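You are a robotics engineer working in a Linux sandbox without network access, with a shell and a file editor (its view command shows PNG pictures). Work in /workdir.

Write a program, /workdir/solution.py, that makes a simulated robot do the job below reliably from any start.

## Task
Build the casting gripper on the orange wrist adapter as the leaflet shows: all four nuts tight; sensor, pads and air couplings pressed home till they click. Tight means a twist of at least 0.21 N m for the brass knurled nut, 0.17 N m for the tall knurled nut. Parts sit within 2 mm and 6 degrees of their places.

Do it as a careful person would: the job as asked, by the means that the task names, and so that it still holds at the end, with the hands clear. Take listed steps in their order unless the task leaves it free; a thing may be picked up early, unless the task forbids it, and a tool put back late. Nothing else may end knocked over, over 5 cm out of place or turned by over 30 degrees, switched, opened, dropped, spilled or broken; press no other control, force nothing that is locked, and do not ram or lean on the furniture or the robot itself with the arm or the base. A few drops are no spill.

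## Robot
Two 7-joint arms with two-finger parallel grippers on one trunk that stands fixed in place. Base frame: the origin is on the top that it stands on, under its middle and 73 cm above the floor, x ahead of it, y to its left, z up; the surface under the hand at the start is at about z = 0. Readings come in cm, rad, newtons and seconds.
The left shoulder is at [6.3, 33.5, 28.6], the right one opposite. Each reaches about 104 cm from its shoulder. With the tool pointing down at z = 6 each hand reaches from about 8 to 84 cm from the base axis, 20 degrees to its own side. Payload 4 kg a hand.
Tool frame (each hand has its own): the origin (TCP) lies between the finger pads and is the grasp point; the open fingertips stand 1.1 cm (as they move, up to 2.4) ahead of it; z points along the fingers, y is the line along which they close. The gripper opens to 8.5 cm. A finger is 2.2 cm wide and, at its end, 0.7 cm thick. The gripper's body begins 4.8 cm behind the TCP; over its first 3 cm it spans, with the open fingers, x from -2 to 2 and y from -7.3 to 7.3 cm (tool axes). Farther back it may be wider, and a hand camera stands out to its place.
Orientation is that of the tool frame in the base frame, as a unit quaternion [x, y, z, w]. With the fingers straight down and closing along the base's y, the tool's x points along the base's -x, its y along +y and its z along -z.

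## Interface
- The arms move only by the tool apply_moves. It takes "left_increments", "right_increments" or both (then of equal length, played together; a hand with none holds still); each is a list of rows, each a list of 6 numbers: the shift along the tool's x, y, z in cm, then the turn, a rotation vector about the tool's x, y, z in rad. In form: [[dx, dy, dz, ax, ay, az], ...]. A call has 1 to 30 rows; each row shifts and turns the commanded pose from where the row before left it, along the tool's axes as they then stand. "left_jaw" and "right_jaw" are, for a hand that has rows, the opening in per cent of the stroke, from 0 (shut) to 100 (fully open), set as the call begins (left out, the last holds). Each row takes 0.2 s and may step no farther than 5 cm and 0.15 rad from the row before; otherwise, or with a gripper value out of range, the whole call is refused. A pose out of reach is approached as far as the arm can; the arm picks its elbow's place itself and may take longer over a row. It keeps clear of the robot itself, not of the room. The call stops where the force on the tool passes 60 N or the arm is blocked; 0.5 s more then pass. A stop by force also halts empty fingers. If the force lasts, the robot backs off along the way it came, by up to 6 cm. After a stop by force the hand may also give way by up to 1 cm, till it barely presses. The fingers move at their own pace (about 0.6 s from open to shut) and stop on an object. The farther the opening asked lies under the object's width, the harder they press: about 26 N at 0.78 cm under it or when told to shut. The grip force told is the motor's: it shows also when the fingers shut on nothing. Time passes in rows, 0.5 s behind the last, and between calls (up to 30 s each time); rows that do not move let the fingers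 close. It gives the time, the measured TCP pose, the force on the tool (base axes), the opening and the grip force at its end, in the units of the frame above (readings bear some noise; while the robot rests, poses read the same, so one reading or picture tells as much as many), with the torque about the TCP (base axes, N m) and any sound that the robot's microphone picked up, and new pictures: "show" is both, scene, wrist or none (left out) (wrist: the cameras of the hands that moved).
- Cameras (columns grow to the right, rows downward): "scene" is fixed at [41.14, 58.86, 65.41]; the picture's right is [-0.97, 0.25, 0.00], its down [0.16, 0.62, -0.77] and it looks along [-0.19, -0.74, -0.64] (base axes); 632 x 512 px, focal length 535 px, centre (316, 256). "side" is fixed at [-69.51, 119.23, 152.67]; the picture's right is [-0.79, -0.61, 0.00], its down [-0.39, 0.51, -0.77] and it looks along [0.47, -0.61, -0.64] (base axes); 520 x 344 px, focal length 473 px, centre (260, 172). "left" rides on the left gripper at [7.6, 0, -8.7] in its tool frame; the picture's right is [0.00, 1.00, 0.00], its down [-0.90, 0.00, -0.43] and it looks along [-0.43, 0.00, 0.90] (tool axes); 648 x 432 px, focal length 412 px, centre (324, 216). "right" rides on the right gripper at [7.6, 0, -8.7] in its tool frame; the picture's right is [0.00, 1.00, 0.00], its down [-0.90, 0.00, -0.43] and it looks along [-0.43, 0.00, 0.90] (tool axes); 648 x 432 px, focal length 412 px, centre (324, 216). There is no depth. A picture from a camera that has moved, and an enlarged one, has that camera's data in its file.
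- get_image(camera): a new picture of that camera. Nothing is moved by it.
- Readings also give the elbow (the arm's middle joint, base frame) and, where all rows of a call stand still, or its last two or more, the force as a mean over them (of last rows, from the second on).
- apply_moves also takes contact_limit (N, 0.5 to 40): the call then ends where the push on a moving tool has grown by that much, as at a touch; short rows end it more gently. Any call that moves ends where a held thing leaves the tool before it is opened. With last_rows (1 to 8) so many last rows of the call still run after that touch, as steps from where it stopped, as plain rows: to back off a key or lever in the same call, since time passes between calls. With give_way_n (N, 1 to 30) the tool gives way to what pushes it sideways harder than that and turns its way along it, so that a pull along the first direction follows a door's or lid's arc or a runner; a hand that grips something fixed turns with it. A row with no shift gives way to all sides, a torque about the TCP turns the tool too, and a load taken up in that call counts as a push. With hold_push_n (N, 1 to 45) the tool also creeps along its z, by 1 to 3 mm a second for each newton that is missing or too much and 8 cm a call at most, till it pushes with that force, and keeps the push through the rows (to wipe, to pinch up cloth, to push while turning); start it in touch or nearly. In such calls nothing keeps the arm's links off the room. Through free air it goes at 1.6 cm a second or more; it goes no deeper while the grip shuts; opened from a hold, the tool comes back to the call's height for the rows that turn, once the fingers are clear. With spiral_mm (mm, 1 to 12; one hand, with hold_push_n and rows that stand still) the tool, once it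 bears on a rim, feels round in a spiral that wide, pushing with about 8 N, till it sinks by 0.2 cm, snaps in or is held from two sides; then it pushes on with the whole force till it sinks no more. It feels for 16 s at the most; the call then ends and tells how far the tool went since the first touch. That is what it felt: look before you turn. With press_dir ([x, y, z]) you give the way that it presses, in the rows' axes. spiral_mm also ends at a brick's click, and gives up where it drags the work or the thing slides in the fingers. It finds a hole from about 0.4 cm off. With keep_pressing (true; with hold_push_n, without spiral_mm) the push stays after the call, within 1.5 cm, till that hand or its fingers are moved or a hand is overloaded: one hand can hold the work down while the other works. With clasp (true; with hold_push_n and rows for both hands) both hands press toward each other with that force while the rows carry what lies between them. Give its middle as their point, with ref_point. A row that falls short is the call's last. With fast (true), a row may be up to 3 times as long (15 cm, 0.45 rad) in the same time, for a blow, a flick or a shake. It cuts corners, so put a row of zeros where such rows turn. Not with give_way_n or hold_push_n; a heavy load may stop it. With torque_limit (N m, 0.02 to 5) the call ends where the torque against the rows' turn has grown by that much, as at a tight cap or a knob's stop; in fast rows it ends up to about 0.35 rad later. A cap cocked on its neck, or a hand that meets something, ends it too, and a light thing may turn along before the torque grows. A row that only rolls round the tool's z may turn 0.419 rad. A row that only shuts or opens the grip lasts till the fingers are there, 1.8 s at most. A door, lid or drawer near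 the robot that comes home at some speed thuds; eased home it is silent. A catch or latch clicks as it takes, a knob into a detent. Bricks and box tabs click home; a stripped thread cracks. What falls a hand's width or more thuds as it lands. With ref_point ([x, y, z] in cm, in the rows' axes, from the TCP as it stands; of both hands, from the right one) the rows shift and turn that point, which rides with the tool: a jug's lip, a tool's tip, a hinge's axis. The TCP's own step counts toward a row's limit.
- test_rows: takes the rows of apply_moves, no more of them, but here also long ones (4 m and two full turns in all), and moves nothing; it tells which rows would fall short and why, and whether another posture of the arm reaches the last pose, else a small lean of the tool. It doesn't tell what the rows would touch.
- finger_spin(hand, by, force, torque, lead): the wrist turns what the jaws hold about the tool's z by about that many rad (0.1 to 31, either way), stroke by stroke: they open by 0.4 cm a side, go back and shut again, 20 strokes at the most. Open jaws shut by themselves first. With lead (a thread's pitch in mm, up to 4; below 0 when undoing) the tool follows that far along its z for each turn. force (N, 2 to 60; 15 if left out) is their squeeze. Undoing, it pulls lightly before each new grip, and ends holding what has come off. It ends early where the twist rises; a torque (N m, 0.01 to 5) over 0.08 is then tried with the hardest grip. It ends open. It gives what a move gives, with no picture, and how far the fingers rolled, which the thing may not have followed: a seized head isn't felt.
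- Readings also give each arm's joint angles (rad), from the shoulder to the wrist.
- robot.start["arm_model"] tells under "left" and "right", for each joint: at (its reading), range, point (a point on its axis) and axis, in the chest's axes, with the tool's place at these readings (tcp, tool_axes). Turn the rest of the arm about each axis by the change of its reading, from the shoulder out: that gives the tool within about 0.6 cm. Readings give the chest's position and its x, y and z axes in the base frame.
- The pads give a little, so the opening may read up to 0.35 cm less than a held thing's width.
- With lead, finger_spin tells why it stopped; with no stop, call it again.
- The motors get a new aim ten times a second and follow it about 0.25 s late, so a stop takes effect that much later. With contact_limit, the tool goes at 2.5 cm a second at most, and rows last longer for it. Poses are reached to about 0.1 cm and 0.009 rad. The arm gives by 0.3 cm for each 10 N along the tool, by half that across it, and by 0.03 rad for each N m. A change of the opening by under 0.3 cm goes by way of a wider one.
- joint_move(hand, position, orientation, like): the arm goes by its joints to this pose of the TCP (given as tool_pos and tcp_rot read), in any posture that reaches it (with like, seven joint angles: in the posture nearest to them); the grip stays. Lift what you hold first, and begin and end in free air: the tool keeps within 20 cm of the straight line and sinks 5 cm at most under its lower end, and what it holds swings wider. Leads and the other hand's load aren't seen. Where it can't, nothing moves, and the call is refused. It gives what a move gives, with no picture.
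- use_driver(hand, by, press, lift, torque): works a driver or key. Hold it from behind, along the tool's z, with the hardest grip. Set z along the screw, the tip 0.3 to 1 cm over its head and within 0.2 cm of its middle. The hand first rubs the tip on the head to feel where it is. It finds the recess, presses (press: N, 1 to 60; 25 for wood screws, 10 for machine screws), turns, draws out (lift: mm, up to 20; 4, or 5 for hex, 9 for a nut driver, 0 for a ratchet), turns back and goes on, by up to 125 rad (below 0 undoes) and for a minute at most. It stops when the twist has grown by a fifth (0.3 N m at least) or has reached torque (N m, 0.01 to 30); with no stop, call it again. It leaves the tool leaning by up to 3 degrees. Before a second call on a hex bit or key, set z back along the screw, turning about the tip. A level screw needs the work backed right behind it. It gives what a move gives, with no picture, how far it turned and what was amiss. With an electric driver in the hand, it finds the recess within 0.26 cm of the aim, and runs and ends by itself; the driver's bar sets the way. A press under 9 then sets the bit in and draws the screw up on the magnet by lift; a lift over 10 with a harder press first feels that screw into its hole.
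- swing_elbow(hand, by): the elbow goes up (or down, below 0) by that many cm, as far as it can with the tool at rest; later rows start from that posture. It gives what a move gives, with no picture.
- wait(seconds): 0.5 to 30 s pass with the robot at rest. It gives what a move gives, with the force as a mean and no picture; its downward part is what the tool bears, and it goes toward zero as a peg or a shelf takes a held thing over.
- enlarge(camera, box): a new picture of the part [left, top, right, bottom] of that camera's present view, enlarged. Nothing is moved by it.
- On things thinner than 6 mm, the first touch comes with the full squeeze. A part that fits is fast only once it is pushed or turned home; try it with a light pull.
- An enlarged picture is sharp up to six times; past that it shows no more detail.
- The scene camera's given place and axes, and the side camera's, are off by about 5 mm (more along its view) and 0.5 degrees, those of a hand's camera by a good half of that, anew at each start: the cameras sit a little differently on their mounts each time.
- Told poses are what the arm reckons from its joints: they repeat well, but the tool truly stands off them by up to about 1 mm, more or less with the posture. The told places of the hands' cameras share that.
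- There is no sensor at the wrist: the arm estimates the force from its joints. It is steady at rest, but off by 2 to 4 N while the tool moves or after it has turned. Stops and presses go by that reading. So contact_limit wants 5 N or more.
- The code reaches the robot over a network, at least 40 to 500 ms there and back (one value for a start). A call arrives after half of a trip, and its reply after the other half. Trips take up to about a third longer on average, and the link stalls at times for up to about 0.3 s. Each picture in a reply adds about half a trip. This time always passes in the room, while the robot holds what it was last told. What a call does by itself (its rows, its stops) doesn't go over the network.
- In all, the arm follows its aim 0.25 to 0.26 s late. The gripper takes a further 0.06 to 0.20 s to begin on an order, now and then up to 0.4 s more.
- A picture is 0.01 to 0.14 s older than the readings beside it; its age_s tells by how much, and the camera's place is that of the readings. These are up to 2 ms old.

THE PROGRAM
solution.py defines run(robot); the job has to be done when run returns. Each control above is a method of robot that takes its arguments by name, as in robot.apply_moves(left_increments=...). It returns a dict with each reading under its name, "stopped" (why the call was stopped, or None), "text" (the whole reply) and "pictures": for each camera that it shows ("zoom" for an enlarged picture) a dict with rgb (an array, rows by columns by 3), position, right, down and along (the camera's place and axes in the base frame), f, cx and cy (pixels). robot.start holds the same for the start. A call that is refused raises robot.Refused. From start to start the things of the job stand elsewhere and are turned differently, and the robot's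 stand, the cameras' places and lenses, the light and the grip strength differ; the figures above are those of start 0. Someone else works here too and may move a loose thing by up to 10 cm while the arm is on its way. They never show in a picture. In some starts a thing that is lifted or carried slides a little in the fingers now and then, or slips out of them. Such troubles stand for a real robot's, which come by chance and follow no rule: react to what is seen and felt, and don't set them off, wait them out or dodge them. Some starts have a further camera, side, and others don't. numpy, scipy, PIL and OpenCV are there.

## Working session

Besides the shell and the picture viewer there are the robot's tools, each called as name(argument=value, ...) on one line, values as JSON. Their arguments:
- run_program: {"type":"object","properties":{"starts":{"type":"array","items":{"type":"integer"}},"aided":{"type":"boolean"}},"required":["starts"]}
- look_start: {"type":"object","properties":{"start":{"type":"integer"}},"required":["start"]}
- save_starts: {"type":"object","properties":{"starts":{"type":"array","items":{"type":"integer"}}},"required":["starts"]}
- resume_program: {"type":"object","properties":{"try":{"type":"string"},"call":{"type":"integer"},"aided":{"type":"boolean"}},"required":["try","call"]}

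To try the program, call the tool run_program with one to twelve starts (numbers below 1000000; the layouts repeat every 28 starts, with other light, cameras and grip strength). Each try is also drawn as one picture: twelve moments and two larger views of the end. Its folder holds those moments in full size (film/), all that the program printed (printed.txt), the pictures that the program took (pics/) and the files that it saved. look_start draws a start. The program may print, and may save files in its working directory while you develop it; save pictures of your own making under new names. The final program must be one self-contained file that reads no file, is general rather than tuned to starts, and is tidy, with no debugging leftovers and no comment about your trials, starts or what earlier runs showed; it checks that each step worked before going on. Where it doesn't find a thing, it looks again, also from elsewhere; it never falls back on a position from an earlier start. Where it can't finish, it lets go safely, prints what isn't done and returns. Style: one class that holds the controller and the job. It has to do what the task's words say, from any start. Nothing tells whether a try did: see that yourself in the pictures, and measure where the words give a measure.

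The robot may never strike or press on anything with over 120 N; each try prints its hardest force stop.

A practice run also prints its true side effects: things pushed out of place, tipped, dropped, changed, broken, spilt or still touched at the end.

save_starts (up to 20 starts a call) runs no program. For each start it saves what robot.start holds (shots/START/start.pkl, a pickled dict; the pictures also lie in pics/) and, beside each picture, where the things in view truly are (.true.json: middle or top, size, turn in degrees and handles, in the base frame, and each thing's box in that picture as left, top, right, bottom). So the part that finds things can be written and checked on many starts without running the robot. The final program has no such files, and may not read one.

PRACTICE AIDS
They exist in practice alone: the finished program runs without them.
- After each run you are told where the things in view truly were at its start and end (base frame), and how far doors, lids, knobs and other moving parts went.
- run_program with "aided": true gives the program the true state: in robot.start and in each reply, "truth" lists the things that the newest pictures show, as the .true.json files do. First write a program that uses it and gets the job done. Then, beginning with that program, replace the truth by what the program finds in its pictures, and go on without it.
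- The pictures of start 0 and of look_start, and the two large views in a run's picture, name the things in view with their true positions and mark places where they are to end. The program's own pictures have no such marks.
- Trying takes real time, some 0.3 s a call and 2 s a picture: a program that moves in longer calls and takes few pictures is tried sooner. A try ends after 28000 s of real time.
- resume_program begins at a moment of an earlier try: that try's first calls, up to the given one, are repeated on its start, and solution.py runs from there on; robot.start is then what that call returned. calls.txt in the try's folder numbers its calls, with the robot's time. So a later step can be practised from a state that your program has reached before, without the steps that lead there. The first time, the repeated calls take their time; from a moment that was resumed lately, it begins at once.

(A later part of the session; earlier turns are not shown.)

```bash
cd /workdir; ls; wc -l dev/p*.py dev/w1.py
```

```text
__pycache__
dev
pics
runs
shots
solution.py
start0
tools_truth.py
   189 dev/p0_head.py
   158 dev/p1_shapes.py
    82 dev/p2_parts.py
   175 dev/p3_vision.py
   126 dev/p4_space.py
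   153 dev/p5_find.py
   198 dev/p5b_identify.py
   132 dev/p5c_grasp.py
   247 dev/p6_motion.py
   166 dev/p7_survey.py
   157 dev/p8_plan.py
   362 dev/p9_job.py
   124 dev/w1.py
  2269 total
```

```bash
cd /workdir; cat dev/p0_head.py dev/p4_space.py dev/p6_motion.py
```

```text
"""Builds the casting gripper on the orange wrist adapter, step by step as the leaflet shows.

Lengths are in cm, angles in rad and forces in N. A pose is a 4 x 4 matrix in the base frame.
"""
import functools
import itertools
from types import SimpleNamespace as Record

import cv2
import numpy as np
from scipy.spatial.distance import cdist
from scipy.spatial.transform import Rotation

HANDS = ("left", "right")
OTHER = dict(zip(HANDS, HANDS[::-1]))
EX, EY, EZ = np.eye(3)


# ---------------------------------------------------------------- poses

def unit(v):
    v = np.asarray(v, float)
    return v / np.maximum(np.linalg.norm(v, axis=-1, keepdims=True), 1e-12)


def turn(vector):
    return Rotation.from_rotvec(np.array(vector, float)).as_matrix()


def turn_vector(matrix):
    return Rotation.from_matrix(matrix).as_rotvec()


def angle(a, b):
    return np.arccos(np.clip(np.sum(unit(a) * unit(b), axis=-1), -1, 1))


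def heading(a):
    return np.array([np.cos(a), np.sin(a), 0.0])


def pose(place=(0, 0, 0), axes=None):
    result = np.eye(4)
    result[:3, 3] = place
    if axes is not None:
        result[:3, :3] = axes
    return result


def shifted(frame, by):
    return pose(by) @ frame


def inverse(frame):
    return pose(-frame[:3, 3] @ frame[:3, :3], frame[:3, :3].T)


def carry(frame, points):
    """Points of a frame, in the frame's parent."""
    return np.asarray(points) @ frame[:3, :3].T + frame[:3, 3]


def local(frame, points):
    """Points of the frame's parent, in the frame."""
    return (np.asarray(points) - frame[:3, 3]) @ frame[:3, :3]


def axes_from(z, x):
    """Axes with this z, and with x as near to the given one as can be."""
    z = unit(z)
    y = np.cross(z, x)
    y = unit(y if np.linalg.norm(y) > 1e-6 else np.cross(z, np.roll(z, 1) + [0.1, 0.2, 0.3]))
    return np.column_stack([np.cross(y, z), y, z])


def line(start, end, step=4.8, swing=0.145):
    """Evenly spaced poses that lead straight from one pose to another."""
    shift, vector = end[:3, 3] - start[:3, 3], turn_vector(start[:3, :3].T @ end[:3, :3])
    count = int(max(np.linalg.norm(shift) / step, np.linalg.norm(vector) / swing)) + 1
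    return [pose(start[:3, 3] + shift * k / count, start[:3, :3] @ turn(vector * k / count))
            for k in range(1, count + 1)]


def through(poses, **pace):
    """Poses that lead from the first of these through all the others."""
    return [step for start, end in zip(poses, poses[1:]) for step in line(start, end, **pace)]


def backed(frame, by):
    return frame @ pose((0, 0, -by))


def apart(a, b):
    """The distance between two poses, and the angle between them."""
    return np.linalg.norm(a[:3, 3] - b[:3, 3]), np.linalg.norm(turn_vector(a[:3, :3].T @ b[:3, :3]))


def rows_along(start, path):
    steps = [inverse(a) @ b for a, b in zip([start] + list(path), path)]
    return [[float(v) for v in (*s[:3, 3], *turn_vector(s[:3, :3]))] for s in steps]


# ---------------------------------------------------------------- arms

def read_arm(start, hand):
    """The arm's chain of joints in the base frame, stretched straight up."""
    told = start["arm_model"][hand]
    chest = pose(start["chest position"], np.array(start["chest axes"]).T)
    arm = Record(points=carry(chest, told["point"]), axes=unit(np.array(told["axis"]) @ chest[:3, :3].T),
                 tool=chest @ pose(told["tcp"], np.array(told["tool_axes"]).T), limit=np.array(told["range"]))
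    tool, points, axes = forward(arm, -np.array([told["at"]]))
    arm.tool, arm.points, arm.axes = tool[0], points[0], axes[0]
    arm.tool[:3, :3] = turn(turn_vector(arm.tool[:3, :3]))
    arm.shoulder = np.append(arm.points[0, :2], arm.points[1, 2])
    arm.lengths = np.diff([*arm.points[1::2, 2], arm.tool[2, 3]])
    return arm


def forward(arm, joints):
    """Tool poses, joint places and joint axes for rows of joint angles."""
    count = len(joints)
    links = np.tile(np.eye(4), (count, 7, 1, 1))
    links[..., :3, :3] = turn((joints[..., None] * arm.axes).reshape(-1, 3)).reshape(count, 7, 3, 3)
    links[..., :3, 3] = arm.points - np.einsum("njab,jb->nja", links[..., :3, :3], arm.points)
    for j in range(1, 7):
        links[:, j] = links[:, j - 1] @ links[:, j]
    points = np.einsum("njab,jb->nja", links[..., :3, :3], arm.points) + links[..., :3, 3]
    return links[:, 6] @ arm.tool, points, np.einsum("njab,jb->nja", links[..., :3, :3], arm.axes)


def approach(arm, joints, goals, rounds):
    """Moves the joints toward the goals by least change, as the arm does; also tells what is left."""
    for _ in range(rounds):
        tools, points, axes = forward(arm, joints)
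        miss = np.hstack([(goals[:, :3, 3] - tools[:, :3, 3]) / 100,
                          turn_vector(goals[:, :3, :3] @ tools[:, :3, :3].transpose(0, 2, 1))])
        rates = np.concatenate([np.cross(axes, tools[:, None, :3, 3] - points) / 100, axes], axis=2)
        gain = np.linalg.solve(rates.transpose(0, 2, 1) @ rates + 1e-6 * np.eye(6), miss[..., None])
        joints = joints + np.clip((rates @ gain)[..., 0], -0.5, 0.5)
    return joints, np.linalg.norm(miss, axis=1)


def joint_room(arm, joints):
    """How far the joints stay from their ends; the elbow's angle, which the pose alone decides, needs less room."""
    return (np.minimum(joints - arm.limit[:, 0], arm.limit[:, 1] - joints) * [1, 1, 1, 3, 1, 1, 1]).min(axis=-1)


def postures(arm, goals):
    """Elbow-up joint angles for each goal, and how far they stay from the joints' ends (below 0: no posture)."""
    goals = np.asarray(goals)
    upper, fore, hand = arm.lengths
    wrist = goals[:, :3, 3] - hand * goals[:, :3, 2] - arm.shoulder
    reach = np.linalg.norm(wrist, axis=1)
    bend = np.arccos(np.clip((reach ** 2 - upper ** 2 - fore ** 2) / (2 * upper * fore), -0.95, 0.98))
    joints = np.zeros((len(goals), 7))
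    joints[:, 0] = np.arctan2(wrist[:, 1], wrist[:, 0]) * np.sign(arm.axes[0, 2])
    joints[:, 1] = angle(wrist, EZ) - np.arctan2(fore * np.sin(bend), upper + fore * np.cos(bend))
    joints[:, 3] = bend
    left = arm.tool[:3, :3] @ forward(arm, joints)[0][:, :3, :3].transpose(0, 2, 1) @ goals[:, :3, :3] @ arm.tool[:3, :3].T
    joints[:, 4] = np.arctan2(left[:, 1, 2], left[:, 0, 2]) * np.sign(arm.axes[4, 2])
    joints[:, 5] = np.arccos(np.clip(left[:, 2, 2], -1, 1))
    joints[:, 6] = np.arctan2(left[:, 2, 1], -left[:, 2, 0]) * np.sign(arm.axes[6, 2])
    mirrored = np.abs(joints[:, 4]) > np.where(joints[:, 5] < 0.7, np.pi / 2, 2.2)
    roll = joints[:, 4] - np.pi * np.sign(joints[:, 4]) * mirrored
    roll = np.clip(roll, -3 * joints[:, 5], 3 * joints[:, 5])
    joints[:, 6] = (joints[:, 6] + joints[:, 4] - roll + np.pi) % (2 * np.pi) - np.pi
    joints[:, 4], joints[:, 5] = roll, np.where(mirrored, -joints[:, 5], joints[:, 5])
    joints, miss = approach(arm, joints, goals, 4)
    room = np.minimum(joint_room(arm, joints), joints[:, 3] - 0.35)
    return joints, np.where(miss < 2e-3, room, -1.0)


def follow(arm, joints, path):
    """The joint angles that the arm passes along a path of poses, and the worst that it misses one by."""
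    passed, worst = [np.asarray(joints)], 0.0
    for goal in path:
        reached, miss = approach(arm, passed[-1][None], goal[None], 3)
        passed, worst = passed + [reached[0]], max(worst, miss[0])
    return np.array(passed), worst


def sweep(arm, start, end):
    """The poses that the tool passes while all joints turn evenly, a row apart."""
    shares = np.linspace(0, 1, 25)
    tools = forward(arm, start + shares[:, None] * (end - start))[0]
    turns = np.linalg.norm(turn_vector(tools[1:, :3, :3] @ tools[:-1, :3, :3].transpose(0, 2, 1)), axis=1)
    rows = np.append(0, np.cumsum(np.maximum(np.linalg.norm(np.diff(tools[:, :3, 3], axis=0), axis=1) / 4.6, turns / 0.14)))
    shares = np.interp(np.linspace(0, rows[-1], int(rows[-1]) + 2)[1:], rows, shares)
    return list(forward(arm, start + shares[:, None] * (end - start))[0])


# ---------------------------------------------------------------- free space

CAMERA = pose((7.63, 0, -8.68), axes_from((-0.43, 0, 0.903), EY))
WIDE_OPEN = 8.5
FAR = 6.0
SELF_GAP = 1.5


def tool_by_camera(camera, tool, error):
    """The tool's pose from its camera's told pose, which is the steadier reading.

    Learns on the way how the two readings differ: by a bias in the base frame, and by the camera's place on the hand.
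    """
    error.pairs.append((np.hstack([np.eye(3), tool[:3, :3]]), (camera @ inverse(CAMERA) - tool)[:3, 3]))
    rates, differences = (np.concatenate(column) for column in zip(*error.pairs))
    error.bias, place = np.linalg.solve(rates.T @ rates + np.diag([0.02] * 3 + [0.25] * 3), rates.T @ differences).reshape(2, 3)
    return shifted(camera @ inverse(shifted(CAMERA, place)), error.offset)


def fingertip(opening):
    """How far the fingertips stand ahead of the TCP."""
    return np.sqrt(5.7 ** 2 - (opening / 2 - 0.6) ** 2) - 3.3


def balls(start, end, radius, count):
    """A row of balls: (x, y, z, radius) for each."""
    return np.column_stack([np.linspace(start, end, count), np.full(count, radius)])


@functools.lru_cache(maxsize=None)
def hand_balls(opening):
    """Balls that fill the hand, in the tool frame; all but the fingers' have a margin added."""
    y, z = opening / 2, fingertip(opening)
    knuckle = np.array([0, 6.1 - 0.05 * (4.25 - y) ** 2, -8.3 + 0.42 * (4.25 - y)])
    finger = np.vstack([*(balls((x, y + 0.35, z - 0.35), (x, y + 0.35, z - 3.4), 0.36, 6) for x in (-0.76, 0, 0.76)),
                        balls((0, y + 0.8, z - 1.35), (0, y + 0.8, z - 3.3), 0.78, 4),
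                        *(balls((x, y + 2.1, z - 4.6), knuckle + x * EX, 1.1, 4) for x in (-0.5, 0.5)),
                        *(balls((x, y + 0.7, z - 4.6), (x, 1.4, -8), 1.0, 4) for x in (-1.1, 1.1))])
    return np.vstack([finger, finger * [1, -1, 1, 1], balls((0, -1.6, -7.3), (0, 1.6, -7.3), 2.7, 3),
                      balls((0, 0, -11.5), (0, 0, -27), 5.0, 5), balls((8.1, -0.6, -9.5), (8.1, 0.6, -9.5), 2.6, 2),
                      balls((-4.3, 0, -9.2), (-4.3, 0, -11.2), 2.7, 2), balls((6.3, -3.2, -15.7), (6.3, 3.2, -15.7), 2.9, 3)])


@functools.lru_cache(maxsize=None)
def finger_screen(opening):
    """The fingers as they block the hand camera's view, in the tool frame."""
    y, z = opening / 2, fingertip(opening)
    return make_shape(*(block((-x, x), sorted((side * (y + near), side * (y + far))), (z - back, z - front), "hand")
                        for side in (1, -1) for x, near, far, back, front in
                        ((1.2, -0.05, 0.8, 4, -0.1), (1.0, 0.5, 1.75, 4, 0.5), (2.1, -0.4, 4.2, 9, 3.4))), spacing=4)


def placed(frames, group):
    """The balls of a group for each of the frames that carry it."""
    frames = np.asarray(frames)
    centres = group[..., :3] @ frames[:, :3, :3].transpose(0, 2, 1) + frames[:, None, :3, 3]
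    return np.dstack([centres, np.broadcast_to(group[..., 3], centres.shape[:2])])


def hands_at(tools, openings):
    return placed(tools, np.array([hand_balls(round(max(o, 0), 1)) for o in np.broadcast_to(openings, len(tools))]))


def part_balls(shape):
    points = shape.points[::len(shape.points) // 70 + 1]
    return np.column_stack([points, np.zeros(len(points))])


def link_balls(arm, joints):
    """Balls along the upper arm and the forearm, six each, for rows of joint angles."""
    shoulder, elbow, wrist = forward(arm, joints)[1][:, 1::2].transpose(1, 0, 2)
    centres = np.concatenate([np.linspace(shoulder, elbow, 7)[1:], np.linspace(elbow, wrist, 7)[1:]]).transpose(1, 0, 2)
    radii = [5.5, 5.5, 5.5, 5.5, 6.0, 6.8, 6.0, 5.0, 5.0, 5.0, 5.3, 5.8]
    return np.dstack([centres, np.broadcast_to(radii, centres.shape[:2])])


def column_balls(arm):
    """The part of an arm that stays where it is."""
    return np.vstack([balls(arm.shoulder * [1, 1, 0], arm.shoulder - 9 * EZ, 5.2, 7), [[*arm.shoulder, 7.0]]])


MAST = np.vstack([balls((0, 0, 1), (0, 0, 5), 5.2, 3), balls((0, 0, 10), (-12, 0, 70), 2.4, 25),
                  *(balls((-10, y, 9.4), (6, y, 9.4), 1.9, 9) for y in (-1.4, 1.4))])


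def lowest(groups):
    return (groups[..., 2] - groups[..., 3]).min(axis=-1)


def gap_to_balls(groups, others):
    """For each group of balls, how far it stays from the others."""
    distances = cdist(groups[..., :3].reshape(-1, 3), others[:, :3]) - others[:, 3]
    return (distances.min(axis=1).reshape(groups.shape[:2]) - groups[..., 3]).min(axis=1)


def gap_to_things(groups, things):
    """For each group of balls, how far it stays from the things; FAR at the most."""
    centres, radii = groups[..., :3].reshape(-1, 3), groups[..., 3].ravel()
    gaps = np.full(len(centres), FAR)
    low, high = (centres - radii[:, None]).min(axis=0) - FAR, (centres + radii[:, None]).max(axis=0) + FAR
    for thing in things:
        middle = carry(thing.frame, thing.shape.middle)
        if np.linalg.norm(middle - np.clip(middle, low, high)) > thing.shape.radius:
            continue
        points = local(thing.frame, centres)
        near = np.flatnonzero(np.maximum(thing.shape.low - points, points - thing.shape.high).max(axis=1) - radii < gaps)
        for solid in thing.shape.solids:
            gaps[near] = np.minimum(gaps[near], solid_distance(solid, points[near]) - radii[near])
    return gaps.reshape(groups.shape[:2]).min(axis=1)


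def gap_to_place(place, things, radius=0.0):
    return gap_to_things(np.array([[[*place, radius]]]), things)[0]


def viewpoint(target, azimuth, elevation, distance):
    """The tool pose whose camera sees the target clear of the fingers, looking toward azimuth and down by elevation."""
    along = heading(azimuth) * np.cos(elevation) - EZ * np.sin(elevation)
    eye = pose(target - distance * along, axes_from(along, heading(azimuth + np.pi / 2)) @ turn(-0.175 * EX))
    return eye @ inverse(CAMERA)


def raised(frame, level):
    return shifted(frame, max(0.0, level - frame[2, 3]) * EZ)


class CastingGripperJob:
    """The controller of both arms, and the job that they do. A step that goes wrong raises a RuntimeError."""

    def __init__(self, robot):
        self.robot, self.readings = robot, dict(robot.start)
        self.arms = {hand: read_arm(robot.start, hand) for hand in HANDS}
        self.lenses = {hand: [robot.start["pictures"][hand][key] for key in ("f", "cx", "cy")] for hand in HANDS}
        self.errors = {hand: Record(mount=np.eye(4), offset=np.zeros(3), bias=np.zeros(3), pairs=[]) for hand in HANDS}
        self.aims = {hand: self.told(hand) for hand in HANDS}
        self.openings = dict.fromkeys(HANDS, WIDE_OPEN)
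        self.held = dict.fromkeys(HANDS)
        self.dead_ends = {hand: [] for hand in HANDS}
        self.random = np.random.default_rng(0)
        self.sounds = ""
        self.adapter, self.steps, self.last_seen = None, leaflet_steps(), {}
        self.room, self.furniture, self.loose, self.fitted = [thing(TABLE, pose())], [], [], []

    # ------------------------------------------------------------ readings and controls

    def call(self, control, **arguments):
        try:
            reply = getattr(self.robot, control)(**arguments)
        except self.robot.Refused as refusal:
            raise RuntimeError(f"{control} was refused: {refusal}") from refusal
        self.readings.update(reply)
        self.sounds += str(reply.get("heard", ""))
        return reply

    def told(self, hand):
        return pose(self.readings[f"{hand}_tool_pos"], Rotation.from_quat(self.readings[f"{hand}_tcp_rot"]).as_matrix())

    def correction(self, hand):
        return self.errors[hand].offset + self.errors[hand].bias

    def tool(self, hand):
        return shifted(self.told(hand), self.correction(hand))

    def aim(self, hand):
        return shifted(self.aims[hand], self.correction(hand))

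    def joints(self, hand):
        return np.array(self.readings[f"{hand}_joint angles"])

    def width(self, hand):
        return self.readings[f"{hand}_grip_width"]

    def play(self, hand, path, opening=None, **options):
        """Leads the tool along a path of poses; tells why it was stopped, if it was."""
        path = [shifted(step, -self.correction(hand)) for step in path]
        if opening is not None:
            self.openings[hand] = opening
            options[f"{hand}_jaw"] = float(np.clip(opening / WIDE_OPEN * 100, 0, 100))
        for first in range(0, len(path), 30):
            start, part = self.aims[hand], path[first:first + 30]
            stopped = self.call("apply_moves", **{f"{hand}_increments": rows_along(start, part)}, **options)["stopped"]
            self.aims[hand] = self.told(hand) if stopped else part[-1]
            if stopped and "on the row's line" in stopped:
                self.aims[hand] = min(through([start] + part, step=0.02, swing=0.01),
                                      key=lambda passed: np.dot(apart(passed, self.told(hand)), (1, 2)))
            self.check_hold(hand, stopped)
            if stopped:
                return stopped
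        return None

    def check_hold(self, hand, stopped):
        part = self.held[hand]
        if part and (self.width(hand) < part.grip.width / 2 or "left the tool" in str(stopped)):
            part.frame, self.held[hand] = self.tool(hand) @ part.in_hand, None
            self.lose(part)
            raise RuntimeError(f"the {part.kind} slipped out of the {hand} hand")

    def move(self, hand, goal, opening=None, step=4.8, **options):
        return self.play(hand, line(self.aim(hand), goal, step), opening, **options)

    def look(self, hand, target=None, span=None):
        """A view from a hand's camera; with a target, enlarged to show span cm around it."""
        picture = None
        if target is not None:
            x, y, depth = local(self.tool(hand) @ CAMERA, target)
            scale, centre = self.lenses[hand][0] / max(depth, 1), np.array(self.lenses[hand][1:])
            half = centre * max(span * scale / centre[1], 1 / 3)
            if half[1] < 0.85 * centre[1]:
                middle = np.clip(centre + np.array([x, y]) * scale, half, 2 * centre - half)
                picture = self.call("enlarge", camera=hand, box=[int(v) for v in (*middle - half, *middle + half)])["pictures"]["zoom"]
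        view = make_view(picture or self.call("get_image", camera=hand)["pictures"][hand], hand, self.errors[hand])
        view.tool = tool_by_camera(view.told, self.told(hand), self.errors[hand])
        view.screens = [thing(finger_screen(round(max(self.width(hand), 0), 1)), view.tool)]
        view.robot = np.vstack([MAST, *map(column_balls, self.arms.values()), self.arm_balls(OTHER[hand], self.joints(OTHER[hand]))[0]])
        return view

    # ------------------------------------------------------------ moving through free space

    def scenery(self, without=None):
        """The known things on the table."""
        return [t for t in self.furniture + self.fitted + self.loose if t is not without]

    def things(self, without=None):
        return self.room + self.scenery(without)

    def arm_balls(self, hand, joints):
        """Balls that fill an arm, its hand and what it holds, for rows of joint angles."""
        joints, part = np.atleast_2d(joints), self.held[hand]
        tools = forward(self.arms[hand], joints)[0]
        load = [placed(tools @ part.in_hand, part_balls(part.shape))] if part else []
        return np.hstack([hands_at(tools, self.width(hand)), link_balls(self.arms[hand], joints), *load])

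    def clearance(self, hand, tools, joints, openings, things):
        """For each pose, how far the arm stays from the things, the robot's standing parts and where it was once blocked."""
        palm, links = hands_at(tools, openings), link_balls(self.arms[hand], joints)
        standing = np.vstack([MAST, column_balls(self.arms[OTHER[hand]])])
        return np.min([gap_to_things(palm, things), gap_to_things(links, things) - 0.5,
                       gap_to_balls(np.hstack([palm, links]), standing) - SELF_GAP,
                       gap_to_balls(palm, column_balls(self.arms[hand])) - SELF_GAP,
                       *(np.linalg.norm(links - end, axis=2).max(axis=1) - 5 for end in self.dead_ends[hand])], axis=0)

    def room_at(self, hand, tools, openings, things):
        """The clearance at each pose (-FAR where the arm can't take it), and the joint angles there."""
        tools = np.array(tools)
        joints, room = postures(self.arms[hand], tools)
        gaps, good = np.full(len(tools), -FAR), room > 0.08
        if good.any():
            gaps[good] = self.clearance(hand, tools[good], joints[good], np.broadcast_to(openings, len(tools))[good], things)
        return gaps, joints

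    def surroundings(self):
        """What a travelling hand keeps clear of: the things, and the layers over them in which a stray part may lie."""
        layers = [thing(CLUTTER, pose())]
        if self.last_seen:
            layers.append(thing(HALO, shifted(self.adapter.frame, max(carry(t.frame, t.shape.high)[2] for t in self.fitted) * EZ)))
        return layers + self.things()

    def effort(self, hand, joints):
        """About how many seconds the arm needs to get to these joint angles."""
        return np.abs((joints - self.joints(hand)) * [2, 2, 1, 1.5, 1, 1, 1]).max(axis=-1) / 0.7

    def ways(self, hand, goal):
        """Paths to a goal, from the straight and low ones to detours."""
        arm, here = self.arms[hand], self.aim(hand)
        least = min(here[2, 3], goal[2, 3])
        for level in [least] + [z for z in (13, 17, 22, 28, 35) if z > least + 2]:
            rise, arrival = line(here, raised(here, level)), raised(goal, level)
            (last,), room = postures(arm, [arrival])
            if room[0] > 0:
                across = sweep(arm, follow(arm, self.joints(hand), rise)[0][-1], last)[:-1]
                yield through([here] + rise * int(level > here[2, 3]) + across + [arrival] + [goal] * int(level > goal[2, 3]))
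        first, last = self.joints(hand), postures(arm, [goal])[0][0]
        for _ in range(25):
            via = (first + last) / 2 + self.random.normal([0, -0.2, 0, 0, 0, 0, 0], [0.3, 0.2, 0, 0.3, 0.2, 0.3, 0.3])
            yield through([here] + sweep(arm, first, via) + sweep(arm, via, last)[:-1] + [goal])

    def route(self, hand, goal, opening):
        """A path to the goal that keeps clear of everything, or None."""
        arm, part, things, best = self.arms[hand], self.held[hand], self.surroundings(), (-np.inf, None)
        other = self.arm_balls(OTHER[hand], self.joints(OTHER[hand]))[0]
        standing = np.vstack([MAST, *map(column_balls, self.arms.values())])
        for path in self.ways(hand, goal):
            joints, miss = follow(arm, self.joints(hand), path)
            if miss > 2e-3 or joint_room(arm, joints[1:]).min() < min(0.03, joint_room(arm, joints[0])):
                continue
            joints = np.insert(joints, range(1, len(joints)), (joints[1:] + joints[:-1]) / 2, axis=0)
            tools = forward(arm, joints)[0]
            gaps = np.minimum(self.clearance(hand, tools, joints, opening, things),
                              gap_to_balls(self.arm_balls(hand, joints), other) - SELF_GAP)
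            if part:
                load = placed(tools @ part.in_hand, part_balls(part.shape))
                gaps = np.min([gaps, gap_to_things(load, things), gap_to_balls(load, standing) - SELF_GAP], axis=0)
            ramps = [gaps[end] - 0.15 + 0.1 * np.linalg.norm(tools[:, :3, 3] - tools[end, :3, 3], axis=1) for end in (0, -1)]
            slack = np.min(gaps - np.minimum(2.0, np.minimum(*ramps)))
            if slack >= 0:
                return path
            if gaps.min() > min(0.8, gaps[0] - 0.15, gaps[-1] - 0.15) and slack > best[0]:
                best = slack, path
        return best[1]

    def follow_route(self, hand, path, opening=None):
        """Plays a path through free air; an arm that is stopped there goes a little way back, and shuns that place."""
        path = [self.aim(hand)] + path
        stopped = self.play(hand, path[1:], opening)
        if stopped and "left the tool" not in stopped:
            self.dead_ends[hand].append(link_balls(self.arms[hand], self.joints(hand)[None])[0])
            reached = np.argmin([np.dot(apart(passed, self.tool(hand)), (1, 30)) for passed in path])
            self.play(hand, through([self.aim(hand)] + path[:reached][::-1][:5]))
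            raise RuntimeError(f"the {hand} arm was stopped on its way: {stopped}")

    def make_way(self, hand, swept):
        """Takes an arm to a place of rest, well away from the swept balls."""
        arm = self.arms[hand]
        side = np.sign(arm.shoulder[1])
        rests = [pose(arm.shoulder + reach * heading(side * a) + up * EZ, axes_from(-EZ, heading(side * a + roll)))
                 for a in np.arange(-0.3, 1.8, 0.3) for reach, up in ((30, 3), (20, 10), (13, 20)) for roll in (-1.2, 0, 1.2)]
        gaps, joints = self.room_at(hand, rests, WIDE_OPEN, self.surroundings())
        worth = np.minimum(gap_to_balls(self.arm_balls(hand, joints), swept), 25) - self.effort(hand, joints)
        for index in sorted(np.flatnonzero(gaps > 3), key=lambda i: -worth[i])[:8]:
            path = self.route(hand, rests[index], self.openings[hand])
            if path:
                return self.follow_route(hand, path)

    def set_posture(self, hand):
        """Lifts the hand into free air and brings the arm into the elbow-up posture there."""
        here = raised(self.tool(hand), 36)
        self.move(hand, here)
        bearing = np.arctan2(*(here[:3, 3] - self.arms[hand].shoulder)[1::-1])
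        rests = [pose(np.minimum(here[:3, 3], [38, np.inf, 40]), axes_from(-EZ, heading(bearing + roll))) for roll in (-1.5, 0, 1.5)]
        joints, room = postures(self.arms[hand], rests)
        best = np.argmin(np.abs(joints - self.joints(hand)).max(axis=1) + 10 * (room < 0))
        self.call("joint_move", hand=hand, position=rests[best][:3, 3].tolist(), like=joints[best].tolist(),
                  orientation=Rotation.from_matrix(rests[best][:3, :3]).as_quat().tolist())
        self.aims[hand] = rests[best]

    def travel(self, hand, goal, opening=None):
        """Takes the hand to a goal through free air; the other arm makes way if need be."""
        other, width = OTHER[hand], self.openings[hand] if opening is None else opening
        width = self.width(hand) if self.held[hand] else width
        swept = self.arm_balls(hand, np.linspace(self.joints(hand), postures(self.arms[hand], [goal])[0][0], 8)).reshape(-1, 4)
        for attempt in range(3):
            if gap_to_balls(self.arm_balls(other, self.joints(other)), swept)[0] < 7 + 3 * attempt:
                self.make_way(other, swept)
            path = self.route(hand, goal, width)
            if not path:
                if attempt:
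                    break
                self.set_posture(hand)
                continue
            self.follow_route(hand, path, opening)
            distance, twist = apart(self.tool(hand), goal)
            if distance < 0.4 and twist < 0.03:
                return
            self.aims[hand] = self.told(hand)
            if np.linalg.norm(self.readings[f"{hand}_ft_force"]) > 18:
                raise RuntimeError(f"the {hand} hand met something on its way")
        raise RuntimeError(f"the {hand} hand finds no way to {goal[:3, 3].round()}")

    def go_and_look(self, hands, viewpoints, target=None, span=None):
        """A view from the handiest usable viewpoint, or None; viewpoints are pairs of a pose and a cost in seconds."""
        options = []
        for hand in hands:
            gaps, joints = self.room_at(hand, [tool for tool, _ in viewpoints], WIDE_OPEN, self.surroundings())
            options += [(viewpoints[i][1] + self.effort(hand, joints[i]), hand, i) for i in np.flatnonzero(gaps > 2)]
        for _, hand, index in sorted(options)[:3]:
            try:
                self.travel(hand, viewpoints[index][0], WIDE_OPEN)
            except RuntimeError:
                continue
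            return self.look(hand, target, span)
        return None
```

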